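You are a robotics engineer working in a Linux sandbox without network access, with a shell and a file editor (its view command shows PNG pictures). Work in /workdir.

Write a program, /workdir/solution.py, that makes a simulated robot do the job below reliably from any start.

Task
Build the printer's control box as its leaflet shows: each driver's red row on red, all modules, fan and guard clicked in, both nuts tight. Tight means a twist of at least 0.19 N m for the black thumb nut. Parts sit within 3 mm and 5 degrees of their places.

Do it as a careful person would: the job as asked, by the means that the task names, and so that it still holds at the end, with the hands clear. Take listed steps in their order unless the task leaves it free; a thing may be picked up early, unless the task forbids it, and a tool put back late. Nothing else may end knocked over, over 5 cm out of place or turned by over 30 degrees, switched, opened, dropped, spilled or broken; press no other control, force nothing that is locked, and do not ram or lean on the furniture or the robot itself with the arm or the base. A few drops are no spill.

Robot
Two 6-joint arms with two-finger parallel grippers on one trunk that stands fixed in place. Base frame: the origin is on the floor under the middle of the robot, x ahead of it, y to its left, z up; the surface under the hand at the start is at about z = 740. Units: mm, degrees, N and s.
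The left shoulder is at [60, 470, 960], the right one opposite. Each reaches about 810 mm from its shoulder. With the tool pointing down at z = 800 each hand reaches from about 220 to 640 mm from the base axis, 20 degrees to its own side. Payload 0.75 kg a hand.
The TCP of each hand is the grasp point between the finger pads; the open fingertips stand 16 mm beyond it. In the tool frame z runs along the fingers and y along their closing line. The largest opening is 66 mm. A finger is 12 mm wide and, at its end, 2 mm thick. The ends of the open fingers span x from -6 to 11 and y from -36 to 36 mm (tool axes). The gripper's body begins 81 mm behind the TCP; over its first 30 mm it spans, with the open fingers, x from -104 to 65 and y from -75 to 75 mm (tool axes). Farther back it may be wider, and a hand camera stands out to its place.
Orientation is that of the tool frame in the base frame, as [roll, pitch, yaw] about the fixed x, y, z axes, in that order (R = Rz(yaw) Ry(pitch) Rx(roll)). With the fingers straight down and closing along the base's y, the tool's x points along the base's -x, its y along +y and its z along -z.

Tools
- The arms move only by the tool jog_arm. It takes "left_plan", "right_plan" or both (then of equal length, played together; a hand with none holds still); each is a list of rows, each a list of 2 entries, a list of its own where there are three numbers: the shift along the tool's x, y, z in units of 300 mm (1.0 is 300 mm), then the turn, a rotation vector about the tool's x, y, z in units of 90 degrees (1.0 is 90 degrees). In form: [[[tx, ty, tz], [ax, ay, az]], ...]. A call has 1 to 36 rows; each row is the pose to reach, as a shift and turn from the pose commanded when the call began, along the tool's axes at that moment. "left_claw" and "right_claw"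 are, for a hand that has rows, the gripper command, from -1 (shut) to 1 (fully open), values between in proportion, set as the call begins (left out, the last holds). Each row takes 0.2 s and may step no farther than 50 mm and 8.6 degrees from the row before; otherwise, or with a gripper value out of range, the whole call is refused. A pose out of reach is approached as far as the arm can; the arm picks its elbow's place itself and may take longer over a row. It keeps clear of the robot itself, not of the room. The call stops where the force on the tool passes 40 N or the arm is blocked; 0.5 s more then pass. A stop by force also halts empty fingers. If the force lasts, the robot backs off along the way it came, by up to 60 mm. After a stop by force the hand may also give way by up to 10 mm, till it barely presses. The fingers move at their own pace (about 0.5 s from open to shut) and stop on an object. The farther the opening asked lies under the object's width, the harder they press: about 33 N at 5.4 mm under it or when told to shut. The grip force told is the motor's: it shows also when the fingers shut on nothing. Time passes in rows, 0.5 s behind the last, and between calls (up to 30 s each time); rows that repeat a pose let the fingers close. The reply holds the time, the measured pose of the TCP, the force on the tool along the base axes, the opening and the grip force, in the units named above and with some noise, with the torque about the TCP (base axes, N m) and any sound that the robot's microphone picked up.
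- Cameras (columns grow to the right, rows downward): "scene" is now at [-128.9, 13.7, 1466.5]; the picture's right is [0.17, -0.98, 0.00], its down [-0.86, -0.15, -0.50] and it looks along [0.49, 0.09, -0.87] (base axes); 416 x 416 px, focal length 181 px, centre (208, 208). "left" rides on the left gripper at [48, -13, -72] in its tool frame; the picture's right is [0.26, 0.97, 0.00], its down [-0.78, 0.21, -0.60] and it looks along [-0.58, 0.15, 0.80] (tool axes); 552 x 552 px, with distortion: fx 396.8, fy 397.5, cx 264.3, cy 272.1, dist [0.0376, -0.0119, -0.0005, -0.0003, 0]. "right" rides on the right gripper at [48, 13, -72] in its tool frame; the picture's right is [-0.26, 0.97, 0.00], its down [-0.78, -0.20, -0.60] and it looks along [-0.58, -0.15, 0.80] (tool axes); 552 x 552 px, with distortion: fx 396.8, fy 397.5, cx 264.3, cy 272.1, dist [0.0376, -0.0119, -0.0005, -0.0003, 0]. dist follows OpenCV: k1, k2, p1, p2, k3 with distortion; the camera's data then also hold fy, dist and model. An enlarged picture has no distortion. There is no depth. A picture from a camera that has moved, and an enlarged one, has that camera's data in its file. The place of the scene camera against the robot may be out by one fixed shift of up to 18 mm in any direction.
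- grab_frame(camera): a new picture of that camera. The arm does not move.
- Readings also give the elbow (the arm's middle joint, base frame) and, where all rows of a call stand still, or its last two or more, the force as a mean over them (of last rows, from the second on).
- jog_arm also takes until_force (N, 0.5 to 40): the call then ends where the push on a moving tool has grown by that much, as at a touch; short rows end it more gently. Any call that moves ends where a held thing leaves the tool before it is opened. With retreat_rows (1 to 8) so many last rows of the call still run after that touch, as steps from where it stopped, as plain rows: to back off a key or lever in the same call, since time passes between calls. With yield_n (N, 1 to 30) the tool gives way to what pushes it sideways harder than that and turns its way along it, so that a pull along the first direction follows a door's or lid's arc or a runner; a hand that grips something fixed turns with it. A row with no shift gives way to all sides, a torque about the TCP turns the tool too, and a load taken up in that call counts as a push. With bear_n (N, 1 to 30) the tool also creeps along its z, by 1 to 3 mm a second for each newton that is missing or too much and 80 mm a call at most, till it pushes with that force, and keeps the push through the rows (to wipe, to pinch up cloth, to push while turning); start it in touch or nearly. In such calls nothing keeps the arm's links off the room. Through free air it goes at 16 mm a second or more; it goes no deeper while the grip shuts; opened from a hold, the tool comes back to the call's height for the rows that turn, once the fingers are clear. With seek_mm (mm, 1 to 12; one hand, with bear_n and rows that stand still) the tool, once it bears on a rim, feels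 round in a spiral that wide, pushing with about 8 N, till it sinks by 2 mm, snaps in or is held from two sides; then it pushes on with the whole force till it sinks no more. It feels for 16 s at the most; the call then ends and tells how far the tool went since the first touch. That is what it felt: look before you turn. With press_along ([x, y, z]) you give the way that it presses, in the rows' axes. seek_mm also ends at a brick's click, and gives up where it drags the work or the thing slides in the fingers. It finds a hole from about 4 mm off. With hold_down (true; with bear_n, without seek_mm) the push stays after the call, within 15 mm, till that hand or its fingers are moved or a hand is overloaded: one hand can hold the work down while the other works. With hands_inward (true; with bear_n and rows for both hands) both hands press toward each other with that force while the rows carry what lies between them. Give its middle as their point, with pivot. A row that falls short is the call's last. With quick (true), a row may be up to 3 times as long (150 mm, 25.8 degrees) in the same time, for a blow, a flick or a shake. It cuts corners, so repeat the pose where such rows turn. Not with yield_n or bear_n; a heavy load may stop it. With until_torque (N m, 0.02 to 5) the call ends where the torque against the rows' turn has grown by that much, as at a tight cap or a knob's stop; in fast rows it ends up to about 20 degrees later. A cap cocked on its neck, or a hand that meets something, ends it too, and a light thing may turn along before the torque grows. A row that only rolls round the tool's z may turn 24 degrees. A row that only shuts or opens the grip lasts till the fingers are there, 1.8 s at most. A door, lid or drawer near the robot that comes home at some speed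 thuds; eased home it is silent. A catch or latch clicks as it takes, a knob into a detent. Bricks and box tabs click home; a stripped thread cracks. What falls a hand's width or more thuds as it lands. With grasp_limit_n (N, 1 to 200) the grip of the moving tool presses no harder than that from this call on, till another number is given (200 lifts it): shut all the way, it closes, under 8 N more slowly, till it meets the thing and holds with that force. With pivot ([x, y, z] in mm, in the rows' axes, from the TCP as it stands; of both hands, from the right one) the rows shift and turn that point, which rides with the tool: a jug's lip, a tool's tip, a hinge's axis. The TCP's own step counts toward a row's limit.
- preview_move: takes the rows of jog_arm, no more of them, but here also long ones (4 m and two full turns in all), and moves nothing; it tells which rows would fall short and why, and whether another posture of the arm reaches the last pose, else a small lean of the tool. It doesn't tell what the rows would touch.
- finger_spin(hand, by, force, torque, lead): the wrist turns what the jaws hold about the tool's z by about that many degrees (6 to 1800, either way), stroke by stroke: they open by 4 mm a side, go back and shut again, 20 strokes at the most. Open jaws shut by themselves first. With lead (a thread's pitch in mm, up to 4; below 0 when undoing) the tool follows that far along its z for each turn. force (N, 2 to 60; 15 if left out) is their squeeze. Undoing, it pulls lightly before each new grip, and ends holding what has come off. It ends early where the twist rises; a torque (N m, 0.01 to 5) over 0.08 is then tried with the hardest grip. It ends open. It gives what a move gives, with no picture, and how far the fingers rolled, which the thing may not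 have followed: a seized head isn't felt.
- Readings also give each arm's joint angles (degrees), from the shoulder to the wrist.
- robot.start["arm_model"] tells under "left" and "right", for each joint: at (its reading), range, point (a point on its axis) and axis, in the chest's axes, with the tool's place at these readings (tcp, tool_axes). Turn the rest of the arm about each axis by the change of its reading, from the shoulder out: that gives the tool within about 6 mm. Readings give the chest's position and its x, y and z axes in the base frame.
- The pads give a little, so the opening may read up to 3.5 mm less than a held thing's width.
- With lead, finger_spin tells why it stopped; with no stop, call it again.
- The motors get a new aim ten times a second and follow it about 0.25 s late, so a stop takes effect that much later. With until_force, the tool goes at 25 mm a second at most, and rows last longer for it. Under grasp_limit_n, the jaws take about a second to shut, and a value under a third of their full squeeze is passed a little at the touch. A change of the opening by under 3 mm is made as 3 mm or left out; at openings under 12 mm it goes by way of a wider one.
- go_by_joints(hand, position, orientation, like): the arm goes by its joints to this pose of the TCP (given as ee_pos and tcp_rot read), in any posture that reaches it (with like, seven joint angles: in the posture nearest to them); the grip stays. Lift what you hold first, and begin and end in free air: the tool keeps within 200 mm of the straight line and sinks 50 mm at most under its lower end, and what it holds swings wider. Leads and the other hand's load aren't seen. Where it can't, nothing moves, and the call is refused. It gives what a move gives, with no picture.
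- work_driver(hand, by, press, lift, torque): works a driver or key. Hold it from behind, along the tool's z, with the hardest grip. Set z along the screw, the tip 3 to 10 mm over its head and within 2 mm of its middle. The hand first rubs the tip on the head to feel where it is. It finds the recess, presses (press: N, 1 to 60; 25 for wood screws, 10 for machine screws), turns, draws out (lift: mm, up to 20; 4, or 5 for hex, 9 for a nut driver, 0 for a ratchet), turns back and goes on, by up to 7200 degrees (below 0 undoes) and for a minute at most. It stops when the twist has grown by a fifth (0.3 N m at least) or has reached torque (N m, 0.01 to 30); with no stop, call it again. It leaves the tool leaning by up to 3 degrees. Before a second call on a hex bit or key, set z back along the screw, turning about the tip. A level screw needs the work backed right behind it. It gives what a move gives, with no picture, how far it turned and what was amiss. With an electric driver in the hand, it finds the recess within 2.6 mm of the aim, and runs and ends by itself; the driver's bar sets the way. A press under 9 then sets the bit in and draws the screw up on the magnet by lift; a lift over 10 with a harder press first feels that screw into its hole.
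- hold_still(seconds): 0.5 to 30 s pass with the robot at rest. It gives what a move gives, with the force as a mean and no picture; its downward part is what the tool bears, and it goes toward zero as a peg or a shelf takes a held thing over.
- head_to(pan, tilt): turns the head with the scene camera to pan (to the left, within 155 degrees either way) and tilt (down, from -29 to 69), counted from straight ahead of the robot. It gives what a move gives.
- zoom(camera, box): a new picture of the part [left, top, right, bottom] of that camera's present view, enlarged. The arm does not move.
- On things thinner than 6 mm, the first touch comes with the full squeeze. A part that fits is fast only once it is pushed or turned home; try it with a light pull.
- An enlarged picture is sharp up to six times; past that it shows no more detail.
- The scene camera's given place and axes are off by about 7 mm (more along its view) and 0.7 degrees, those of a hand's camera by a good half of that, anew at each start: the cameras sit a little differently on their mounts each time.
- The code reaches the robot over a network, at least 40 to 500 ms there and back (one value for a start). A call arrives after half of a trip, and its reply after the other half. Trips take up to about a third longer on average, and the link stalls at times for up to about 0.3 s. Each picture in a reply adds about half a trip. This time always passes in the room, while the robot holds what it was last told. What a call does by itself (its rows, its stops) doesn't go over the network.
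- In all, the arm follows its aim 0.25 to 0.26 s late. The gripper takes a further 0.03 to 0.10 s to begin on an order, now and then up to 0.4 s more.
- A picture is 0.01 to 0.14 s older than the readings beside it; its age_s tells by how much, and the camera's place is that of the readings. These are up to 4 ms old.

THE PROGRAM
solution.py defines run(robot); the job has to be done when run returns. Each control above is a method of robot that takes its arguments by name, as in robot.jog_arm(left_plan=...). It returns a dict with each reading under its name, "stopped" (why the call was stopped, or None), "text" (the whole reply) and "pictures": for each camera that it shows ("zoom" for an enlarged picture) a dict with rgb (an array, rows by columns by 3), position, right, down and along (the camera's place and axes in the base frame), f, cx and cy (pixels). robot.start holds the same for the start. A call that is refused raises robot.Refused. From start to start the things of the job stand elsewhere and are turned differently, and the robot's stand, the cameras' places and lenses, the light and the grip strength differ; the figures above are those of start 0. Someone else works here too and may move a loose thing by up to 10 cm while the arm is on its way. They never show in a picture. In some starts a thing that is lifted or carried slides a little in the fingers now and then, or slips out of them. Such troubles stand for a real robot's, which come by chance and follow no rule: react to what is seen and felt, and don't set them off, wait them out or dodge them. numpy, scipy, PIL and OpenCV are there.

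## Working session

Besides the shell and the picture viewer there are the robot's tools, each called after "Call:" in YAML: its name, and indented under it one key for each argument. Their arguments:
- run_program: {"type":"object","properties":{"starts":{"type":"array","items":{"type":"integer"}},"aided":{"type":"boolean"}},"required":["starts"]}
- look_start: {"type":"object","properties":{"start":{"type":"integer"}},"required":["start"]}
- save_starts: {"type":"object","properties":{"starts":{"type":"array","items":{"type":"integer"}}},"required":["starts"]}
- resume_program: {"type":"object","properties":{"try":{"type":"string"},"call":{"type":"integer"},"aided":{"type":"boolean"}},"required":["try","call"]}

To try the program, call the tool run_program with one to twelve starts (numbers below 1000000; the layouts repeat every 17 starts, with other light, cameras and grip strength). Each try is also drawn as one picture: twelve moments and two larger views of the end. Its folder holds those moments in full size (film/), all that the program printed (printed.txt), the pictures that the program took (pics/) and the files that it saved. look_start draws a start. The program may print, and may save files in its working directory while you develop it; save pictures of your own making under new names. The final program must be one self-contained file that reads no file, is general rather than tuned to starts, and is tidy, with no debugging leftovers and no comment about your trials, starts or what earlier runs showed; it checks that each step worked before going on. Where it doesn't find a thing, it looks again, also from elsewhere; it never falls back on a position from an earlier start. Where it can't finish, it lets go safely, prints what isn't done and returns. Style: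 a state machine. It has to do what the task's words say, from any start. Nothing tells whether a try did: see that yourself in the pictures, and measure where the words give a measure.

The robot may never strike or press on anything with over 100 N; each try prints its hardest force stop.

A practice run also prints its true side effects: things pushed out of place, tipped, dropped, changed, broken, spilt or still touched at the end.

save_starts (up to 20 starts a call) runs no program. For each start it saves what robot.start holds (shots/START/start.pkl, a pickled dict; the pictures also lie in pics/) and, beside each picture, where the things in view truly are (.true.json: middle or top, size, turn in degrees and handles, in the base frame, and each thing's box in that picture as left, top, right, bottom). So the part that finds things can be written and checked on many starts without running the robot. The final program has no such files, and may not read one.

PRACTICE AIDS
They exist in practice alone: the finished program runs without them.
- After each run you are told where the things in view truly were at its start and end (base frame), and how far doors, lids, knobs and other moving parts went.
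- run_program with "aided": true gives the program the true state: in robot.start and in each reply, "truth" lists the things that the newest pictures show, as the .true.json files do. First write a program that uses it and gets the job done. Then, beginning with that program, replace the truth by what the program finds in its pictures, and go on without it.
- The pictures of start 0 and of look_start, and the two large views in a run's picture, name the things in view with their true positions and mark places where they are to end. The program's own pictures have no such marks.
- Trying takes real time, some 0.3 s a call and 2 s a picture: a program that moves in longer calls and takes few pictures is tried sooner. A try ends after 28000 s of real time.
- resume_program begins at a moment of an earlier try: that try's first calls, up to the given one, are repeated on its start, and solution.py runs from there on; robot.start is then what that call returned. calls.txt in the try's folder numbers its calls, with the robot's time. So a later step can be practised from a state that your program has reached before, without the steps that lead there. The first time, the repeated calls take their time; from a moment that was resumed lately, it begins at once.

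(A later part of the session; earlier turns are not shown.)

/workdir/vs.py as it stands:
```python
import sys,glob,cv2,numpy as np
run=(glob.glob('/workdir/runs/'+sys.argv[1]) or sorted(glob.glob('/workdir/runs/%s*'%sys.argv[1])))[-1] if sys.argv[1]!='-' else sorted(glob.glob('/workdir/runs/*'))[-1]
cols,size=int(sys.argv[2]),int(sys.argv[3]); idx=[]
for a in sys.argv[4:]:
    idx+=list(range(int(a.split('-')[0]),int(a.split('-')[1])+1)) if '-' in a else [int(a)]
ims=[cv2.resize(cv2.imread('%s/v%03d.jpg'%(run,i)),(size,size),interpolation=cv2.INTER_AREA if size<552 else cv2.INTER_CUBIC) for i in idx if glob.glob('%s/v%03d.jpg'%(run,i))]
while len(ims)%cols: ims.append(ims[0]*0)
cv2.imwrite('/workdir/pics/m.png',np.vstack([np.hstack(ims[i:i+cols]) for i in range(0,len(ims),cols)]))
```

View /workdir/pics/m.png

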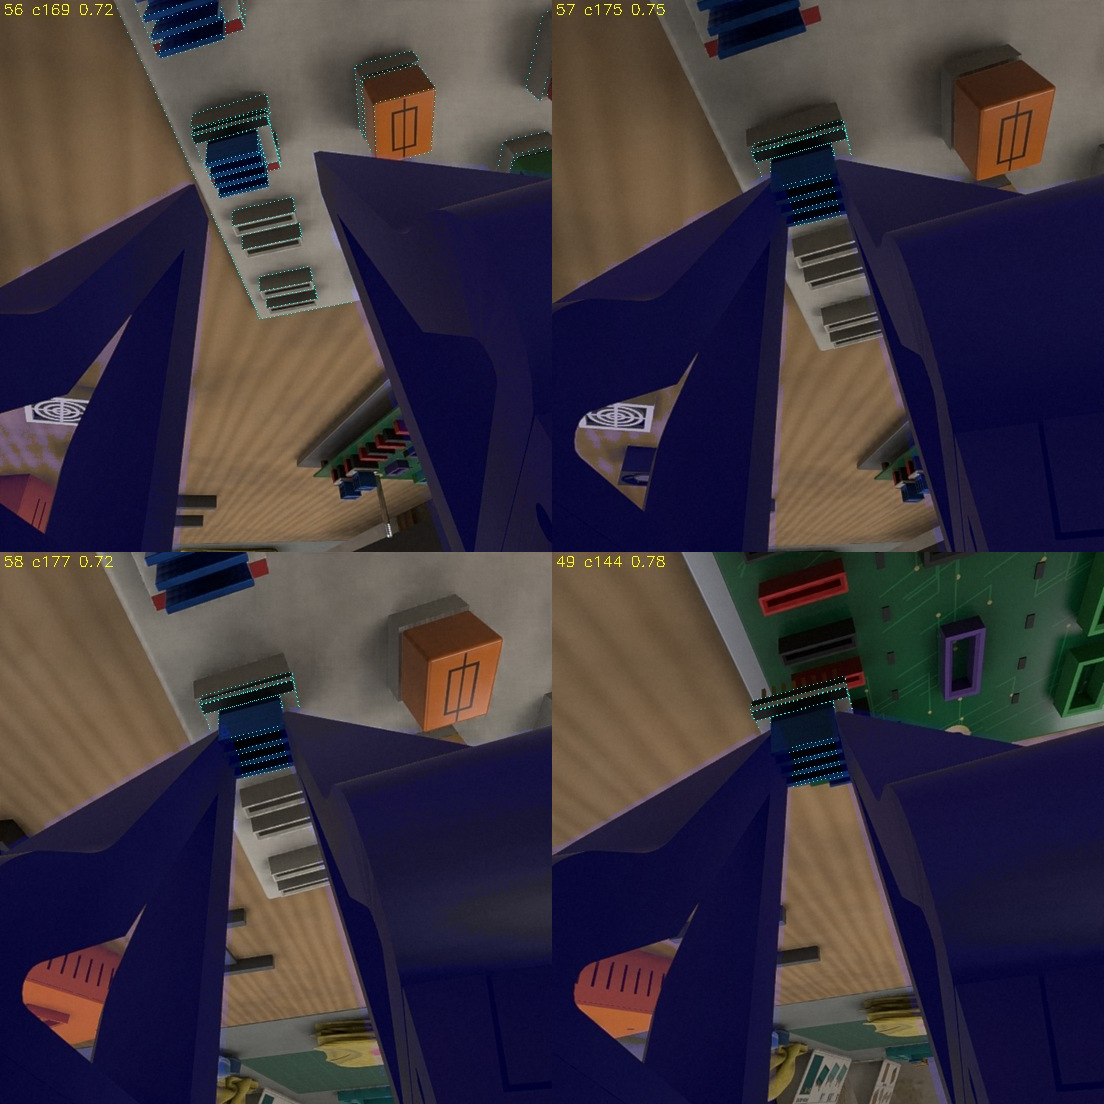

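```bash
cd /workdir; awk '/-- approach right sleeve/{f=1} f' runs/065_start123/log.txt | grep -v "search doubt" | cut -c1-170 | head -90
```

```text
-- approach right sleeve r tilt 30  
 c494 r move err [-1.58 -0.01  0.39 -0.12  0.01 -0.12] F[-13.  -7.   1.] gap 27.7/0
   v176 c495 look doubt 20 share 0.65 moved [-2.1  -3.23  2.89 -0.12  0.19  0.5 ] 0.3s
 c496 r move err [ 0.51  0.21  1.42 -0.08  0.03 -0.36] F[-16. -12.   2.] gap 27.7/0
   v177 c497 look doubt 3 share 0.66 moved [1.08 1.03 1.63 0.09 0.31 0.68] 0.1s
-- grasp right sleeve  
 c498 r slide [  2.29   7.01 -13.77] F[-17. -12.   3.] gap 27.7/0
 c499 r slide [  1.51   2.4  -11.47] F[-17. -12.   4.] gap 27.7/0
 c500 r slide [  0.53   2.29 -10.56] F[-16. -11.   5.] gap 27.7/0
 c501 r rest  F[ 6.  4. -2.] gap 12.0/32
 c502 r move err [-0.77  0.13 -1.91 -0.01  0.12  0.22] F[-0. -1. -7.] gap 12.0/32
   v178 c503 look_in_hand doubt 2 share 0.90 moved [-0.51 -0.06  1.5   0.12 -0.21 -0.14] 0.2s
-- carry right sleeve  
 c504 r move err [-0.26 -2.14 -1.87 -0.26 -0.01  0.53] F[10.  8. -3.] gap 12.0/32
   v179 c505 look_in_hand doubt 2 share 0.63 moved [-0.16  0.34  0.33 -0.37 -0.14  0.42] 0.2s
   v180 c505 look_in_hand doubt 3 share 0.67 moved [-2.59 -0.69  3.17  0.07 -1.12 -0.16] 0.2s
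   v181 c505 look_in_hand doubt 3 share 0.32 moved [-1.68 -0.62  4.49 -0.35  2.23  0.87] 0.1s
   v182 c505 look_in_hand doubt 8 share 0.63 moved [-0.2   0.33  0.39 -0.28 -0.13  0.64] 0.2s
   v183 c505 look doubt 10 share 0.59 moved [ 1.04 -0.04  0.17  0.07 -0.38  0.05] 0.2s
== state offer at call 505
-- offer right sleeve  
 c506 r move err [-1.75 -0.19  0.65  0.27 -0.18  0.37] proud [-0.89  8.4  72.71] F[3. 1. 6.] gap 12.0/32
   v184 c507 look_in_hand doubt 2 share 0.67 moved [-0.61  0.07  0.88 -0.23 -0.28  0.27] 0.2s
 c508 r slide [ -2.93  -1.22 -11.42] proud [-1.16  4.41 61.58] F[2. 2. 4.] gap 12.0/32
 c509 r slide [-1.62 -0.97 -6.51] proud [-0.15  2.64 55.65] F[2. 1. 4.] gap 12.0/32
 c510 r slide [-1.35 -0.08 -3.77] proud [-0.39  1.12 50.89] F[3. 2. 4.] gap 12.0/32
 c511 r slide [-0.66 -0.37 -0.8 ] proud [-0.32  0.81 50.3 ] F[2. 1. 5.] gap 12.0/32
 c511 r close_in miss [-0.8  -0.34 -0.21] askew [ 0.58 -0.23  0.64] proud [-0.32  0.81 50.3 ] F[2. 1. 5.] gap 12.0/32
-- enter right sleeve  
 c512 r wiggle 3.5 proud [-0.03 -1.09 46.24] F[-5. -5.  2.] gap 11.8/32
   v185 c513 look_in_hand doubt 2 share 0.67 moved [-0.64 -0.08  0.57  0.03 -1.23 -0.04] 0.2s
-- lower right sleeve  
 c514 r slide [ -0.  -0. -14.] proud [-1.06 -0.34 34.78] F[-0. -0.  4.] gap 11.8/32
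 c515 r slide [ -0.  -0. -14.] proud [-1.38 -0.58 21.05] F[-0.  0.  5.] gap 11.8/32
 c516 r slide [ -0.  -0. -14.] proud [-1.53 -1.34  6.76] F[1. 1. 5.] gap 11.8/32
 c517 r slide [-0.   -0.   -6.26] proud [-1.58 -1.21  1.29] F[2. 1. 5.] gap 11.8/32
   v186 c518 look_in_hand doubt 2 share 0.43 moved [-0.38  0.31  0.29 -0.25 -1.1   0.29] 0.2s
   v187 c518 look_in_hand doubt 3 share 0.50 moved [-2.52 -0.63  2.54  0.15 -1.6  -0.35] 0.1s
   v188 c518 look_in_hand doubt 3 share 0.36 moved [-1.8  -0.4   3.29 -0.45 -0.11  0.97] 0.1s
   v189 c518 look_in_hand doubt 8 share 0.47 moved [-2.4  -0.59  2.44  0.15 -1.5  -0.3 ] 0.2s
-- retry right sleeve  
-- back_off right sleeve  
 c519 r rest  proud [-5.04 -1.67  0.13] F[ 0. -2. -1.] gap 11.8/32
 c520 r move err [ 0.85  0.79 -0.79 -0.1  -0.09 -0.44] proud [-5.82 -0.23 67.58] F[ 1.  0. -8.] gap 11.8/32
== state offer at call 520
-- offer right sleeve  
 c521 r move err [-2.16  0.42  1.23  0.27 -0.11  0.51] proud [-1.22  7.61 73.31] F[2. 0. 6.] gap 11.8/32
   v190 c522 look_in_hand doubt 2 share 0.65 moved [ 0.19  0.14  0.05 -0.22  0.5   0.23] 0.2s
 c523 r slide [ -2.09  -0.76 -12.13] proud [-0.69  4.7  60.67] F[2. 1. 5.] gap 11.8/32
 c524 r slide [-1.99 -0.57 -5.6 ] proud [ 0.62  2.26 54.73] F[-1. -3.  3.] gap 11.8/32
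 c525 r slide [-1.02  0.68 -2.85] proud [ 1.15  0.31 51.25] F[ 0. -2.  5.] gap 11.8/32
 c526 r slide [ 0.11  1.19 -1.15] proud [ 0.77 -0.43 49.55] F[-4. -8.  4.] gap 11.8/32
 c526 r close_in miss [0.4  0.78 0.56] askew [-0.88  0.53  0.64] proud [ 0.77 -0.43 49.55] F[-4. -8.  4.] gap 11.8/32
-- back_off right sleeve  
 c527 r rest  proud [ 1.3  -2.   50.33] F[-6. -7. -2.] gap 11.8/32
 c528 r move err [ 1.16  0.33 -0.17 -0.45  0.3  -0.14] proud [ 1.3  -0.93 68.19] F[-1. -0. -7.] gap 11.8/32
== state offer at call 528
-- offer right sleeve  
 c529 r move err [-1.51 -0.21 -0.27  0.35 -0.01  0.16] proud [-0.69  8.26 71.81] F[3. 2. 4.] gap 11.8/32
   v191 c530 look_in_hand doubt 2 share 0.68 moved [ 0.23  0.17  0.01 -0.24  0.54  0.26] 0.2s
 c531 r slide [ -2.83  -0.36 -10.77] proud [ 0.36  6.18 61.4 ] F[2. 1. 6.] gap 11.8/32
 c532 r slide [-3.49  0.44 -6.34] proud [-0.78  2.05 54.09] F[2. 1. 5.] gap 11.8/32
 c533 r slide [-0.78 -0.72 -2.21] proud [ 0.01  1.17 52.71] F[2. 1. 4.] gap 11.8/32
 c534 r slide [-0.72  0.02 -2.62] proud [-0.25 -0.1  50.34] F[3. 2. 4.] gap 11.8/32
 c534 r close_in miss [ 0.1  -0.24 -0.24] askew [0.42 0.11 0.34] proud [-0.25 -0.1  50.34] F[3. 2. 4.] gap 11.8/32
-- enter right sleeve  
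 c535 r wiggle 3.5 proud [-0.51  0.52 49.44] F[-6. -5.  3.] gap 11.8/32
 c536 r wiggle 3.5 proud [-0.68  2.42 49.25] F[-0. -2.  7.] gap 11.8/32
-- retry right sleeve  
-- back_off right sleeve  
 c537 r rest  proud [-0.33  2.46 49.35] F[-2. -2. -2.] gap 11.8/32
 c538 r move err [ 0.64 -0.05 -0.04 -0.21  0.15 -0.31] proud [-0.14  3.14 68.34] F[-0.  1. -8.] gap 11.8/32
== state offer at call 538
-- offer right sleeve  
 c539 r move err [-0.28 -0.51 -0.14  0.09 -0.01  0.43] proud [-0.13  8.39 71.9 ] F[3. 1. 5.] gap 11.8/32
   v192 c540 look_in_hand doubt 2 share 0.67 moved [ 0.18  0.18  0.03 -0.25  0.45  0.26] 0.2s
 c541 r slide [ -4.06  -0.01 -10.87] proud [-0.65  3.84 61.24] F[3. 2. 5.] gap 11.8/32
 c542 r slide [-2.22 -0.62 -6.17] proud [-0.04  2.02 54.8 ] F[2. 2. 5.] gap 11.8/32
 c543 r slide [-1.86 -0.1  -2.92] proud [-0.11 -0.89 52.05] F[2. 1. 4.] gap 11.8/32
 c544 r slide [ 0.25 -0.16 -1.95] proud [ 0.56 -1.53 50.17] F[-0. -1.  5.] gap 11.8/32
 c544 r close_in miss [ 0.42  0.47 -0.06] askew [0.31 0.03 0.68] proud [ 0.56 -1.53 50.17] F[-0. -1.  5.] gap 11.8/32
-- back_off right sleeve  
 c545 r rest  proud [ 1.25 -0.43 49.49] F[ 6.  5. -2.] gap 11.8/32
 c546 r move err [ 1.15  0.02  0.44 -0.12 -0.28 -0.44] proud [ 1.33  1.1  68.81] F[-0. -2. -8.] gap 11.8/32
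== state offer at call 546
-- offer right sleeve  
 c547 r move err [-2.43  0.59 -0.63  0.29  0.11  0.09] proud [-1.42  6.2  71.45] F[2. 1. 5.] gap 11.8/32
   v193 c548 look_in_hand doubt 2 share 0.64 moved [ 0.05  0.12  0.2  -0.24  0.42  0.25] 0.2s
 c549 r slide [ -1.87  -1.41 -10.31] proud [-0.63  4.25 60.94] F[2. 1. 5.] gap 11.8/32
 c550 r slide [-2.63 -0.62 -5.88] proud [ 0.07  1.91 54.31] F[2. 1. 4.] gap 11.8/32
```

```bash
cd /workdir; awk '/-- choose fan  /{f=1} f' runs/065_start128/log.txt | grep -v "search doubt" | cut -c1-170 | head -70
```

```text
-- choose fan  @2021s
== state approach at call 896
-- approach fan l tilt 48 stage 
 c897 l move err [0.55 0.68 1.16 0.32 0.11 0.22] F[ 3. -1.  6.] gap 54.1/0
   v267 c898 look doubt 20 share 0.77 moved [-0.06 -0.11 -1.59  0.07  0.11  0.03] 0.2s
 c899 l move err [-1.5  -2.08  1.12 -0.17 -0.01 -0.1 ] F[-16.  12.   7.] gap 54.1/0
   v268 c900 look doubt 3 share 0.72 moved [ 0.05  0.18 -0.82  0.22  0.06  0.1 ] 0.2s
-- grasp fan  
 c901 l slide [  3.09  -3.79 -11.36] F[-18.  14.   6.] gap 54.1/0
 c902 l slide [-0.17 -2.54 -5.75] F[-14.  11.   7.] gap 54.1/0
 c903 l slide [ 0.08 -1.63 -5.4 ] F[-16.  13.   7.] gap 54.1/0
 c904 l rest  F[ 1. -1. -0.] gap 38.9/33
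 c905 l move err [-1.03 -1.05 -3.9   0.24  0.38 -0.21] F[ 17. -12. -10.] gap 38.9/33
   v269 c906 look_in_hand doubt 2 share 0.72 moved [-1.38  0.29 -0.12 -0.15 -0.17  0.3 ] 0.2s
-- carry fan  
 c907 l move err [-1.69 -1.01 -0.04 -0.35 -0.26 -0.33] proud [-15.94  -4.03  59.67] F[-0. -0.  4.] gap 38.9/33
== state offer at call 907
-- offer fan  
 c908 l move err [ 3.4  -3.79  1.53 -0.53 -0.06 -0.3 ] proud [-6.4   1.93 23.19] F[-12.  11.   5.] gap 38.9/33
   v270 c909 look_in_hand doubt 2 share 0.75 moved [-1.26  0.28 -0.16 -0.14 -0.05  0.28] 0.2s
 c910 l slide [ -2.67  -0.62 -12.43] proud [-4.81 -1.43 12.22] F[-7.  6.  4.] gap 38.9/33
 c911 l slide [ 1.01 -1.95 -7.52] proud [-3.73 -1.44  3.27] F[-11.  10.   6.] gap 38.9/33
 c912 l slide [ 1.25 -2.39 -1.77] proud [-0.82  0.29  2.61] F[-13.  11.   6.] gap 38.9/33
 c913 l slide [-0.36 -0.34 -2.91] proud [-1.17 -0.29  0.18] F[-9.  8.  5.] gap 38.9/33
 c913 l close_in miss [ 0.29 -1.17 -0.48] askew [-0.46 -0.03 -0.1 ] proud [-1.17 -0.29  0.18] F[-9.  8.  5.] gap 38.9/33
-- lower fan  
 c914 l slide [-0.  -0.  -2.5] proud [-1.4   0.37 -0.31] F[-10.   7.   8.] gap 38.9/33
-- release fan  
 c915 l rest  proud [-1.32  1.22  0.51] F[ 6. -4. -2.] gap 38.9/33
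 c916 l claw 54 proud [-1.44  0.62 -0.  ] F[ 2. -1. -1.] gap 53.8/0
 c917 l move err [-2.    1.89 -0.03  0.5   0.01  0.1 ] F[ 14. -10.  -8.] gap 53.8/0
== state choose at call 917
-- choose fan  @2044s
== state approach at call 917
-- approach fan l tilt 12  
 c919 l move err [-1.15  0.28  0.23  0.23 -0.34 -0.01] F[ 3. -1.  5.] gap 53.8/0
   v271 c920 look doubt 20 share 0.85 moved [-0.4   0.43 -1.04  0.    0.04 -0.57] 0.3s
 c921 l move err [ 0.6  -1.71  1.16 -0.24 -0.11 -0.24] F[-17.   8.   4.] gap 53.8/0
   v272 c922 look doubt 3 share 0.83 moved [-0.05 -0.23 -1.06 -0.03 -0.04  0.04] 0.2s
-- grasp fan  
 c923 l slide [  1.98  -4.09 -12.18] F[-18.   9.   3.] gap 53.8/0
 c924 l slide [ 0.1  -0.43 -5.45] F[-14.   7.   4.] gap 53.8/0
 c925 l slide [ 0.53 -2.28 -5.6 ] F[-12.   5.   5.] gap 53.8/0
 c926 l rest  F[-10.   6.  -1.] gap 38.9/33
 c927 l move err [ 0.97 -1.39 -2.07  0.18  0.68 -0.09] F[-1.  0. -7.] gap 38.9/33
   v273 c928 look_in_hand doubt 2 share 0.77 moved [-0.71  0.09 -0.48  0.15 -0.15  0.01] 0.3s
-- carry fan  
 c929 l move err [-0.1  -0.48 -3.5  -0.17 -0.39  0.29] proud [-19.9   -0.01  74.5 ] F[  8. -11.  -2.] gap 38.9/33
   v274 c930 look_in_hand doubt 2 share 0.73 moved [-0.73  0.12 -0.35  0.2  -0.25  0.02] 0.4s
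   v275 c930 look doubt 10 share 0.76 moved [-0.34  0.6   0.75 -0.15  0.05  0.19] 0.2s
== state offer at call 930
-- offer fan  
 c931 l move err [-4.27  2.47 -0.31  0.52  0.36 -0.17] proud [-15.13  -4.61  29.72] F[-7. 11.  2.] gap 38.9/33
   v276 c932 look_in_hand doubt 2 share 0.73 moved [-0.74  0.12 -0.33  0.18 -0.25 -0.02] 0.4s
   v277 c932 look doubt 2 share 0.82 moved [-0.38 -1.33  0.86 -0.12  0.43  0.19] 0.0s
 c933 l slide [  4.38  -9.83 -10.56] proud [-6.06 -0.06 19.17] F[-6. 11.  1.] gap 38.9/33
 c934 l slide [-0.09 -2.67 -6.15] proud [-3.78 -0.03 13.47] F[-6. 10.  2.] gap 38.9/33
 c935 l slide [-0.06 -2.2  -3.66] proud [-2.03 -0.86  9.77] F[-6. 10.  2.] gap 38.9/33
 c936 l slide [ 0.82 -1.48 -1.77] proud [-0.8  -0.03  8.17] F[-6. 11.  2.] gap 38.9/33
 c936 l close_in miss [ 0.01 -0.8  -0.17] askew [ 0.48 -0.12 -0.4 ] proud [-0.8  -0.03  8.17] F[-6. 11.  2.] gap 38.9/33
-- press fan  
 c937 l slide [-0.  -0.  -1.5] proud [-0.07  0.4   7.08] F[-5.  7.  2.] gap 38.9/33
 c938 l wiggle 8 proud [-0.82 -0.34  1.03] F[-3.  6.  1.] gap 38.9/33
 c939 l wiggle 12 proud [-0.47  0.31  0.24] F[ 2. -3. 11.] gap 38.9/33
 c940 l wiggle 16 proud [-0.55  0.33  0.14] F[-2.  5. 15.] gap 38.9/33
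   <941 jog_arm> heard: snap
 c941 l wiggle 20 proud [-0.72  0.05 -0.46] F[-3.  5. 19.] gap 38.9/33
-- release fan  
 c942 l rest  proud [-0.76  0.03 -0.46] F[-5.  8.  6.] gap 38.9/33
 c943 l claw 54 proud [-1.1  -0.22 -0.47] F[-3.  4. -0.] gap 53.8/0
```

```bash
cd /workdir; awk '/-- approach fan guard/{f=1} f' runs/065_start128/log.txt | grep -v "search doubt" | cut -c1-170 | head -40; echo ......; awk '/-- approach right sleeve/{f=1} f' runs/065_start123/log.txt | grep -v "search doubt\|slide\|rest \| move " | cut -c1-150 | tail -n +42 | head -60;  python vs.py 065_start123 3 440 178 179 180 186 187 190
```

```text
-- approach fan guard l tilt 30  
 c946 l move err [-0.39  1.41  1.09 -0.2  -0.15  0.34] F[ 1. -3.  5.] gap 58.7/0
   v280 c947 look doubt 20 share 0.80 moved [-2.8  -1.18 -1.14  0.01  0.23 -0.84] 0.3s
== state choose at call 947
-- choose fan guard  @2103s
== state approach at call 947
-- approach fan guard l tilt 30  
 c948 l move err [-0.27 -0.17  1.12  0.01  0.11 -0.11] F[-0. -1.  5.] gap 58.7/0
   v281 c949 look doubt 20 share 0.79 moved [ 0.05 -0.1  -0.98 -0.01  0.23 -0.02] 0.4s
 c950 l move err [ 0.72 -0.83  0.58  0.01  0.2  -0.09] F[-18.  17.   3.] gap 58.7/0
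   v282 c951 look doubt 3 share 0.01 moved [-0.96 -0.21 -0.35 -0.    0.    0.  ] 0.3s
== state search at call 951
-- search fan guard  
 c952 l move err [-3.44 -1.97  0.69  0.29  0.18  0.02] F[ 3. -1. -7.] gap 58.7/0
   <953 grab_frame> taken
   search merit 0.85 (array([703.37,  71.67, 740.  ]), -78, 0) 0.7s
== state choose at call 961
-- choose fan guard  @2115s
== state approach at call 961
-- approach fan guard l tilt 48 fetch 
 c962 l move err [ 0.64  4.44  2.76  0.23 -0.26  0.45] F[-5.  4.  4.] gap 65.7/0
   v283 c963 look doubt 20 share 0.79 moved [-4.72 -1.27 -1.49 -0.01  0.05 -0.57] 0.3s
== state choose at call 963
-- choose fan guard  @2120s
TROUBLE Giving up: the fan guard is out of reach.
-- give_up fan guard  
-- finish fan guard  
 c965 l move err [ 1.1   0.02 -0.82 -0.29 -0.01 -0.06] F[ 1. -0. -7.] gap 65.7/0
 c966 r rest  F[ 4. -0.  6.] gap 39.3/0
 c967 r claw 59 F[4. 0. 5.] gap 59.4/0
-- report fan guard  
TROUBLE Not done: fan guard.
......
   v192 c540 look_in_hand doubt 2 share 0.67 moved [ 0.18  0.18  0.03 -0.25  0.45  0.26] 0.2s
 c544 r close_in miss [ 0.42  0.47 -0.06] askew [0.31 0.03 0.68] proud [ 0.56 -1.53 50.17] F[-0. -1.  5.] gap 11.8/32
-- back_off right sleeve  
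== state offer at call 546
-- offer right sleeve  
   v193 c548 look_in_hand doubt 2 share 0.64 moved [ 0.05  0.12  0.2  -0.24  0.42  0.25] 0.2s
 c552 r close_in miss [-0.05 -1.12 -0.07] askew [0.43 0.19 0.28] proud [-1.02 -1.02 50.17] F[3. 2. 5.] gap 11.8/32
-- back_off right sleeve  
== state offer at call 554
-- offer right sleeve  
   v194 c556 look_in_hand doubt 2 share 0.64 moved [ 0.21  0.22 -0.05 -0.28  0.38  0.3 ] 0.1s
 c560 r close_in miss [-0.38 -0.03  0.77] askew [0.17 0.12 0.31] proud [ 0.07 -0.72 49.32] F[3. 3. 7.] gap 11.8/32
-- enter right sleeve  
 c561 r wiggle 3.5 proud [-0.94  1.05 49.52] F[-2. -1.  6.] gap 11.8/32
 c562 r wiggle 3.5 proud [-1.89  3.33 49.43] F[-5. -5.  5.] gap 11.8/32
-- retry right sleeve  
-- back_off right sleeve  
== state offer at call 564
-- offer right sleeve  
   v195 c566 look_in_hand doubt 2 share 0.67 moved [ 0.18  0.2   0.02 -0.27  0.44  0.28] 0.1s
 c570 r close_in miss [-0.72 -0.75  0.34] askew [0.51 0.16 0.03] proud [ 0.21  1.97 49.75] F[3. 1. 4.] gap 11.8/32
-- enter right sleeve  
 c571 r wiggle 3.5 proud [-0.12  2.9  49.34] F[1. 0. 8.] gap 11.8/32
 c572 r wiggle 3.5 proud [-0.81  3.91 49.22] F[-0. -1.  9.] gap 11.8/32
-- retry right sleeve  
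-- back_off right sleeve  
== state offer at call 574
-- offer right sleeve  
   v196 c576 look_in_hand doubt 2 share 0.67 moved [ 0.08  0.18  0.09 -0.26  0.32  0.27] 0.2s
 c580 r close_in miss [-0.3  -0.27  0.19] askew [0.18 0.35 0.23] proud [-2.14 -0.03 49.91] F[2. 1. 4.] gap 11.8/32
-- enter right sleeve  
 c581 r wiggle 3.5 proud [-2.16  1.14 49.33] F[-6. -7.  3.] gap 11.8/32
 c582 r wiggle 3.5 proud [-2.76  3.08 49.23] F[-6. -7.  4.] gap 11.8/32
-- retry right sleeve  
-- back_off right sleeve  
== state offer at call 584
-- offer right sleeve  
   v197 c586 look_in_hand doubt 2 share 0.66 moved [ 0.11  0.19  0.04 -0.25  0.31  0.27] 0.2s
 c590 r close_in miss [-0.4  -0.15  0.39] askew [0.26 0.02 0.28] proud [ 1.71 -0.78 49.71] F[1. 1. 4.] gap 11.8/33
-- enter right sleeve  
 c591 r wiggle 3.5 proud [ 1.21 -0.77 49.19] F[ 1. -1.  7.] gap 11.8/32
 c592 r wiggle 3.5 proud [ 0.51  0.13 49.46] F[-7. -9.  4.] gap 11.8/32
-- retry right sleeve  
-- back_off right sleeve  
== state offer at call 594
-- offer right sleeve  
   v198 c596 look_in_hand doubt 2 share 0.66 moved [ 0.11  0.19  0.04 -0.24  0.3   0.25] 0.2s
 c600 r close_in miss [-0.26  0.33  0.29] askew [0.02 0.13 0.44] proud [-0.3   2.63 49.81] F[3. 1. 4.] gap 11.8/32
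-- enter right sleeve  
 c601 r wiggle 3.5 proud [-1.09  3.74 49.14] F[1. 1. 8.] gap 11.8/32
 c602 r wiggle 3.5 proud [-1.67  4.21 49.16] F[ 5.  4. 10.] gap 11.8/32
-- retry right sleeve  
-- back_off right sleeve  
== state offer at call 604
-- offer right sleeve  
   v199 c606 look_in_hand doubt 2 share 0.65 moved [ 0.01  0.16  0.16 -0.27  0.29  0.28] 0.1s
 c610 r close_in miss [-0.09  0.41  0.49] askew [-0.08  0.24  0.48] proud [-0.83 -2.32 49.61] F[-0.  0.  5.] gap 11.8/32
-- enter right sleeve  
 c611 r wiggle 3.5 proud [-2.08 -2.12 49.33] F[-2. -4.  6.] gap 11.8/32
 c612 r wiggle 3.5 proud [-3.34 -1.43 48.45] F[-5. -5.  4.] gap 11.8/32
```

View /workdir/pics/m.png

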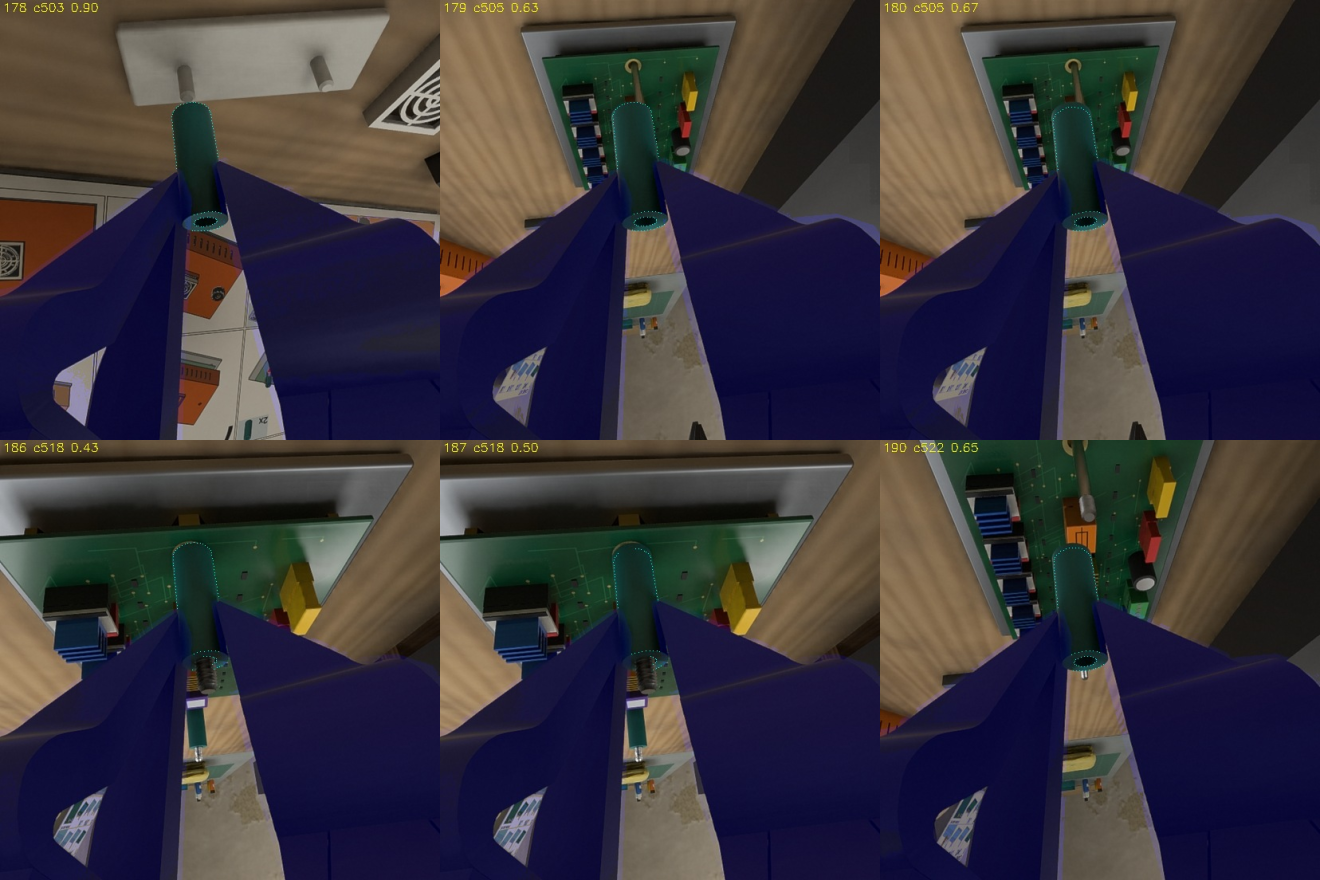

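```bash
cd /workdir; awk '/at call 604/{f=1} f' runs/065_start123/log.txt | grep -v "search doubt" | cut -c1-150 | tail -n +10 | head -50; echo .....;  grep -B32 -A12 "TROUBLE right nut" runs/065_start119/log.txt | cut -c1-170
```

```text
-- enter right sleeve  
 c611 r wiggle 3.5 proud [-2.08 -2.12 49.33] F[-2. -4.  6.] gap 11.8/32
 c612 r wiggle 3.5 proud [-3.34 -1.43 48.45] F[-5. -5.  4.] gap 11.8/32
-- retry right sleeve  
-- back_off right sleeve  
 c613 r rest  proud [-3.5  -1.57 48.65] F[ 3.  4. -0.] gap 11.8/32
 c614 r move err [ 0.44 -0.01 -0.23 -0.05 -0.17 -0.19] proud [-3.47 -0.87 68.16] F[ 0. -0. -9.] gap 11.8/33
== state offer at call 614
-- offer right sleeve  
 c615 r move err [-2.21  0.13 -0.2   0.31  0.18  0.28] proud [ 1.73  8.44 71.88] F[2. 1. 5.] gap 11.8/32
   v200 c616 look_in_hand doubt 2 share 0.66 moved [ 0.05  0.19  0.   -0.24  0.14  0.25] 0.3s
 c617 r slide [ -2.03  -0.62 -10.95] proud [ 2.43  5.05 61.7 ] F[2. 1. 5.] gap 11.8/32
 c618 r slide [-1.34 -0.18 -6.63] proud [ 1.95  4.51 55.54] F[3. 1. 6.] gap 11.8/32
 c619 r slide [-2.24 -0.77 -3.67] proud [ 2.56  2.42 51.99] F[2. 2. 5.] gap 11.8/32
 c620 r slide [-0.97 -0.17 -1.9 ] proud [ 3.27  0.9  49.22] F[ 2. -1.  6.] gap 11.8/32
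 c620 r close_in miss [0.08 0.53 0.88] askew [0.67 0.3  0.6 ] proud [ 3.27  0.9  49.22] F[ 2. -1.  6.] gap 11.8/32
-- enter right sleeve  
 c621 r wiggle 3.5 proud [ 3.1   1.89 49.31] F[-4. -5.  4.] gap 11.8/32
 c622 r wiggle 3.5 proud [ 4.46  2.04 44.51] F[-3. -5.  2.] gap 11.8/32
   v201 c623 look_in_hand doubt 2 share 0.63 moved [-0.28 -0.02  0.39 -0.12  0.02  0.12] 0.2s
-- lower right sleeve  
 c624 r slide [ -0.  -0. -14.] proud [ 3.48  3.51 34.39] F[ 2. -1.  5.] gap 11.8/32
 c625 r slide [ -0.  -0. -14.] proud [ 3.81  4.   21.17] F[ 3. -1.  6.] gap 11.8/32
 c626 r slide [ -0.  -0. -14.] proud [4.42 3.03 7.44] F[ 2. -1.  7.] gap 11.8/32
 c627 r slide [-0.   -0.   -6.94] proud [4.35 2.92 0.77] F[ 2. -2.  5.] gap 11.8/32
   v202 c628 look_in_hand doubt 2 share 0.50 moved [ 0.13  0.23 -0.07 -0.28  0.18  0.29] 0.3s
   v203 c628 look_in_hand doubt 3 share 0.51 moved [ 0.71  0.38 -0.79 -0.18  0.32  0.36] 0.3s
   v204 c628 look_in_hand doubt 3 share 0.24 moved [-1.47  0.06 -0.07 -0.03 -5.41  0.05] 0.3s
   v205 c628 look_in_hand doubt 8 share 0.51 moved [ 0.7   0.38 -0.78 -0.18  0.32  0.37] 0.3s
 c629 r slide [-0.  -0.  -2.5] proud [ 5.2   2.44 -0.9 ] F[-2. -6.  8.] gap 11.8/32
-- release right sleeve  
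 c630 r rest  proud [ 5.96  2.6  -0.72] F[-5. -5. -2.] gap 11.8/32
 c631 r claw 27.5 proud [ 5.55  2.64 -0.22] F[-4. -6. -2.] gap 27.7/0
 c632 r move err [ 1.01  0.52 -0.47 -0.45 -0.06  0.09] F[ 8. 10. -6.] gap 27.7/0
   v206 c633 look doubt 6 share 0.57 moved [ 0.26 -0.57  0.89 -0.17 -0.57 -0.17] 0.3s
   v207 c633 release doubt 2 share 0.05 moved [-0.1  -0.01  0.29  0.03 -0.43  0.  ] 0.0s
== state refind at call 633
-- refind right sleeve  
 c634 r move err [-0.87 -0.13  2.45  0.43  0.06 -0.15] F[ -6. -14.  -3.] gap 65.8/0
   search merit 0.35 (array([329.74, -15.63, 789.1 ]), -92, 4) 0.3s
 c636 r move err [-0.7  -0.09 -0.34 -0.    0.07  0.02] F[-5.  3. -7.] gap 65.8/0
 c637 l move err [-0.14 -1.13  1.24  0.12 -0.03 -0.13] F[-7. 12. -2.] gap 66.1/0
   search merit 0.32 (array([363.86,  13.63, 740.7 ]), -77, 4) 0.2s
 c639 l move err [ 2.01 -0.91  0.72 -0.25  0.03 -0.31] F[-4. -2. -8.] gap 66.1/0
 c640 r move err [ 0.58 -1.25 -1.14  0.14 -0.5   0.15] F[-7. -8.  1.] gap 65.8/0
   search merit 0.08 (array([ 531.5 , -160.94,  725.39]), -104, 6) 0.2s
 c642 r move err [-0.04  0.72  2.09 -0.09  0.35 -0.02] F[-4.  3. -7.] gap 65.8/0
 c643 l move err [1.6  0.22 1.11 0.15 0.02 0.04] F[-16.  13.  -2.] gap 66.1/0
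   search merit 0.06 (array([731.27, -55.76, 764.89]), -105, 6) 0.3s
 c645 l move err [ 0.93  0.49  0.95  0.16  0.82 -0.07] F[ 2. -1. -6.] gap 66.1/0
.....
 c950 r roll 2 proud [0.48 0.71 0.26] q 64.4 twist 0.19 F[-4. -6. -2.] gap 24.0/33
 c951 r roll 2 proud [0.51 0.7  0.25] q 66.1 twist 0.18 F[-4. -6. -2.] gap 24.0/33
 c952 r roll 2 proud [0.47 0.63 0.27] q 68.1 twist 0.28 F[-4. -6. -0.] gap 24.0/33
-- spin_down right nut  
   <953 jog_arm> stopped in row 3 (right hand): the torque grew by the amount asked; the commanded pose is now the measured one
 c953 r roll 81.85281400603911 proud [-0.55 -1.23 -0.08] q 87.2 twist -0.13 F[4. 8. 4.] gap 24.4/33
 c954 r roll 2 proud [-0.55 -1.33 -0.08] q 87.1 twist 0.31 F[-1. -1. -0.] gap 24.0/33
 c955 r roll 2 proud [-0.67 -1.62 -0.08] q 88.7 twist 0.37 F[1. 3. 0.] gap 24.4/33
-- release right nut  
 c956 r rest  proud [-0.67 -1.66 -0.  ] F[-0.  2. -8.] gap 24.4/33
 c957 r claw 39.4 proud [-0.89 -1.55  0.4 ] F[ 1.  3. -6.] gap 39.2/0
 c958 r move err [ 3.   -0.14  8.72  0.84 -0.55  0.86] F[ 9. 15. -2.] gap 39.2/0
   v297 c959 look doubt 6 share 0.78 moved [ 2.01 -0.08 -1.54  0.62  0.07 -0.06] 0.2s
   v298 c959 release doubt 2 share 0.62 moved [-0.34 -0.22  3.29 -0.54 -0.78 -0.46] 0.1s
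== state choose at call 959
-- choose right nut  @2214s
== state approach at call 959
-- approach right nut r tilt 0  
 c960 r move err [-1.47  1.11  3.93  0.2  -0.12  0.07] F[-2. -1. -7.] gap 39.2/0
   v299 c961 look doubt 20 share 0.82 moved [-1.08  0.36  0.01  0.19 -0.07 -0.05] 0.2s
 c962 r move err [ 0.45  1.84  2.11  0.25 -0.16  0.18] F[ -8. -13.   1.] gap 39.2/0
   v300 c963 look doubt 3 share 0.76 moved [-0.09 -0.15 -0.25  0.17 -0.16 -0.04] 0.2s
-- grasp right nut  
 c964 r slide [ -1.57   4.96 -13.32] F[ -7. -13.   1.] gap 39.2/0
 c965 r slide [ 0.43  1.98 -7.85] F[ -7. -14.   2.] gap 39.2/0
 c966 r slide [-0.37  2.49 -6.43] F[ -7. -12.   2.] gap 39.2/0
 c967 r rest  F[ 4.  3. -0.] gap 24.4/33
 c968 r move err [ -5.29  -4.09 -21.27  -1.72   1.26   0.  ] proud [ 4.72 -5.41  3.8 ] F[  2.   6. -22.] gap 24.4/33
   v301 c969 look_in_hand doubt 2 share 0.63 moved [-0.23 -0.06  0.48  0.17 -1.29  1.14] 0.4s
-- carry right nut  
   <970 jog_arm> stopped in row 4 (right hand): the force on the tool passed its limit at 40 N (the readings are from after the stop); the commanded pose is now the measu
 c970 r move err [-10.18   7.58 -59.47  -4.47   2.16  -0.73] proud [13.03 -8.88 18.46] F[ 1. -1. -2.] gap 24.4/33
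TROUBLE right nut: the right arm was stopped in row 4 (right hand): the force on the tool passed its limit at 40 N (the readings are from after the stop); the commanded p
== state recover at call 970
-- recover right nut  
 c971 r rest  proud [13.34 -8.89 17.97] F[ -3.  -6. -10.] gap 24.4/33
 c972 r claw 39.4 proud [10.95 -8.84 18.25] F[ 4.  7. -4.] gap 39.6/0
 c973 r move err [ 1.67  3.14 11.    1.59 -0.88 -0.51] proud [ 7.16 -6.65 74.16] F[ 0. -1. -7.] gap 39.6/0
== state regrip at call 973
-- regrip right nut  
 c974 r rest  proud [ 6.26 -6.41 74.34] F[-0.  2. -2.] gap 39.6/0
 c975 r claw 52 proud [ 6.81 -6.87 74.63] F[ 1.  0. -1.] gap 52.4/0
 c976 r roll -146.8830588046478 q -149.9 twist -0.03 F[ 1.  4. -0.] gap 52.4/0
== state retake at call 976
-- retake right nut  
```

```bash
cd /workdir; for r in runs/06[025]*; do grep -H -A4 -- "^-- search" $r/log.txt | grep "search merit\|-- search" | cut -c1-130 | head -6; done; python vs.py 065_start123 3 440 202 206 207; cp pics/m.png pics/m1.png; python vs.py 065_start119 2 440 297 298;  python - <<'E'
from PIL import Image
a=Image.open('/workdir/pics/m1.png'); b=Image.open('/workdir/pics/m.png'); c=Image.new('RGB',(1320,880)); c.paste(a,(0,0)); c.paste(b,(0,440)); c.paste(Image.open('/workdir/runs/065_start128/v283.jpg').resize((440,440)),(880,440)); c.save('/workdir/pics/m.png')
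E
```

```text
runs/060_start102/log.txt:-- search fan guard  
runs/060_start107/log.txt:-- search right nut  
runs/060_start107/log.txt:-- search fan guard  
runs/062_start103/log.txt:-- search right nut  
runs/062_start103/log.txt-   search merit 0.79 (array([ 577.23, -211.75,  740.  ]), -82, 0) 0.6s
runs/062_start103/log.txt:-- search fan guard  
runs/062_start103/log.txt-   search merit 0.79 (array([605.94, 108.49, 740.  ]), -97, 0) 1.2s
runs/062_start111/log.txt:-- search heater relay  
runs/062_start111/log.txt-   search merit 0.75 (array([ 335.83, -230.93,  740.  ]), -36, 0) 6.0s
runs/062_start111/log.txt:-- search heater relay  
runs/062_start111/log.txt-   search merit 0.73 (array([ 344.99, -219.5 ,  740.  ]), 142, 0) 5.3s
runs/062_start111/log.txt:-- search heater relay  
runs/062_start112/log.txt:-- search right nut  
runs/062_start112/log.txt-   search merit 0.79 (array([ 666.04, -139.29,  740.  ]), -97, 0) 0.7s
runs/062_start112/log.txt:-- search fan guard  
runs/062_start112/log.txt-   search merit 0.82 (array([624.69,  66.47, 740.  ]), -122, 0) 1.0s
runs/062_start114/log.txt:-- search hood  
runs/062_start114/log.txt-   search merit 0.69 (array([735.67, 351.42, 739.99]), -85, 0) 1.2s
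runs/062_start114/log.txt:-- search fan guard  
runs/062_start114/log.txt-   search merit 0.85 (array([600.01, 109.25, 740.  ]), -58, 0) 0.8s
runs/062_start116/log.txt:-- search fan guard  
runs/062_start116/log.txt-   search merit 0.89 (array([599.31,  76.2 , 740.  ]), -140, 0) 0.9s
runs/065_start117/log.txt:-- search fan guard  
runs/065_start117/log.txt-   search merit 0.82 (array([603.17,  72.03, 740.  ]), -111, 0) 0.7s
runs/065_start118/log.txt:-- search left nut  
runs/065_start118/log.txt-   search merit 0.71 (array([ 681.86, -171.76,  740.  ]), -100, 0) 0.6s
runs/065_start119/log.txt:-- search main board  
runs/065_start119/log.txt-   search merit 0.28 (array([560.7 ,  94.37, 777.36]), -109, 35) 0.7s
runs/065_start119/log.txt:-- search right nut  
runs/065_start119/log.txt-   search merit 0.48 (array([293.01,  21.12, 747.5 ]), -91, 0) 0.6s
runs/065_start119/log.txt:-- search fan guard  
runs/065_start119/log.txt-   search merit 0.84 (array([617.34,  36.6 , 740.  ]), -132, 0) 0.7s
runs/065_start121/log.txt:-- search hood  
runs/065_start121/log.txt-   search merit 0.70 (array([604.16, 392.33, 739.99]), -98, 0) 0.5s
runs/065_start124/log.txt:-- search fan guard  
runs/065_start124/log.txt-   search merit 0.79 (array([599.33,  74.69, 740.  ]), -46, 0) 0.8s
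runs/065_start125/log.txt:-- search driver 3  
runs/065_start125/log.txt-   search merit 0.24 (array([305.92,  47.73, 759.6 ]), -94, 0) 0.7s
runs/065_start125/log.txt:-- search driver 3  
runs/065_start125/log.txt-   search merit 0.37 (array([356.98,  60.26, 740.  ]), -95, 0) 0.9s
runs/065_start125/log.txt:-- search driver 3  
runs/065_start125/log.txt-   search merit 0.38 (array([356.96,  60.3 , 740.  ]), -95, 0) 1.2s
runs/065_start128/log.txt:-- search fan guard  
runs/065_start128/log.txt-   search merit 0.85 (array([703.37,  71.67, 740.  ]), -78, 0) 0.7s
```

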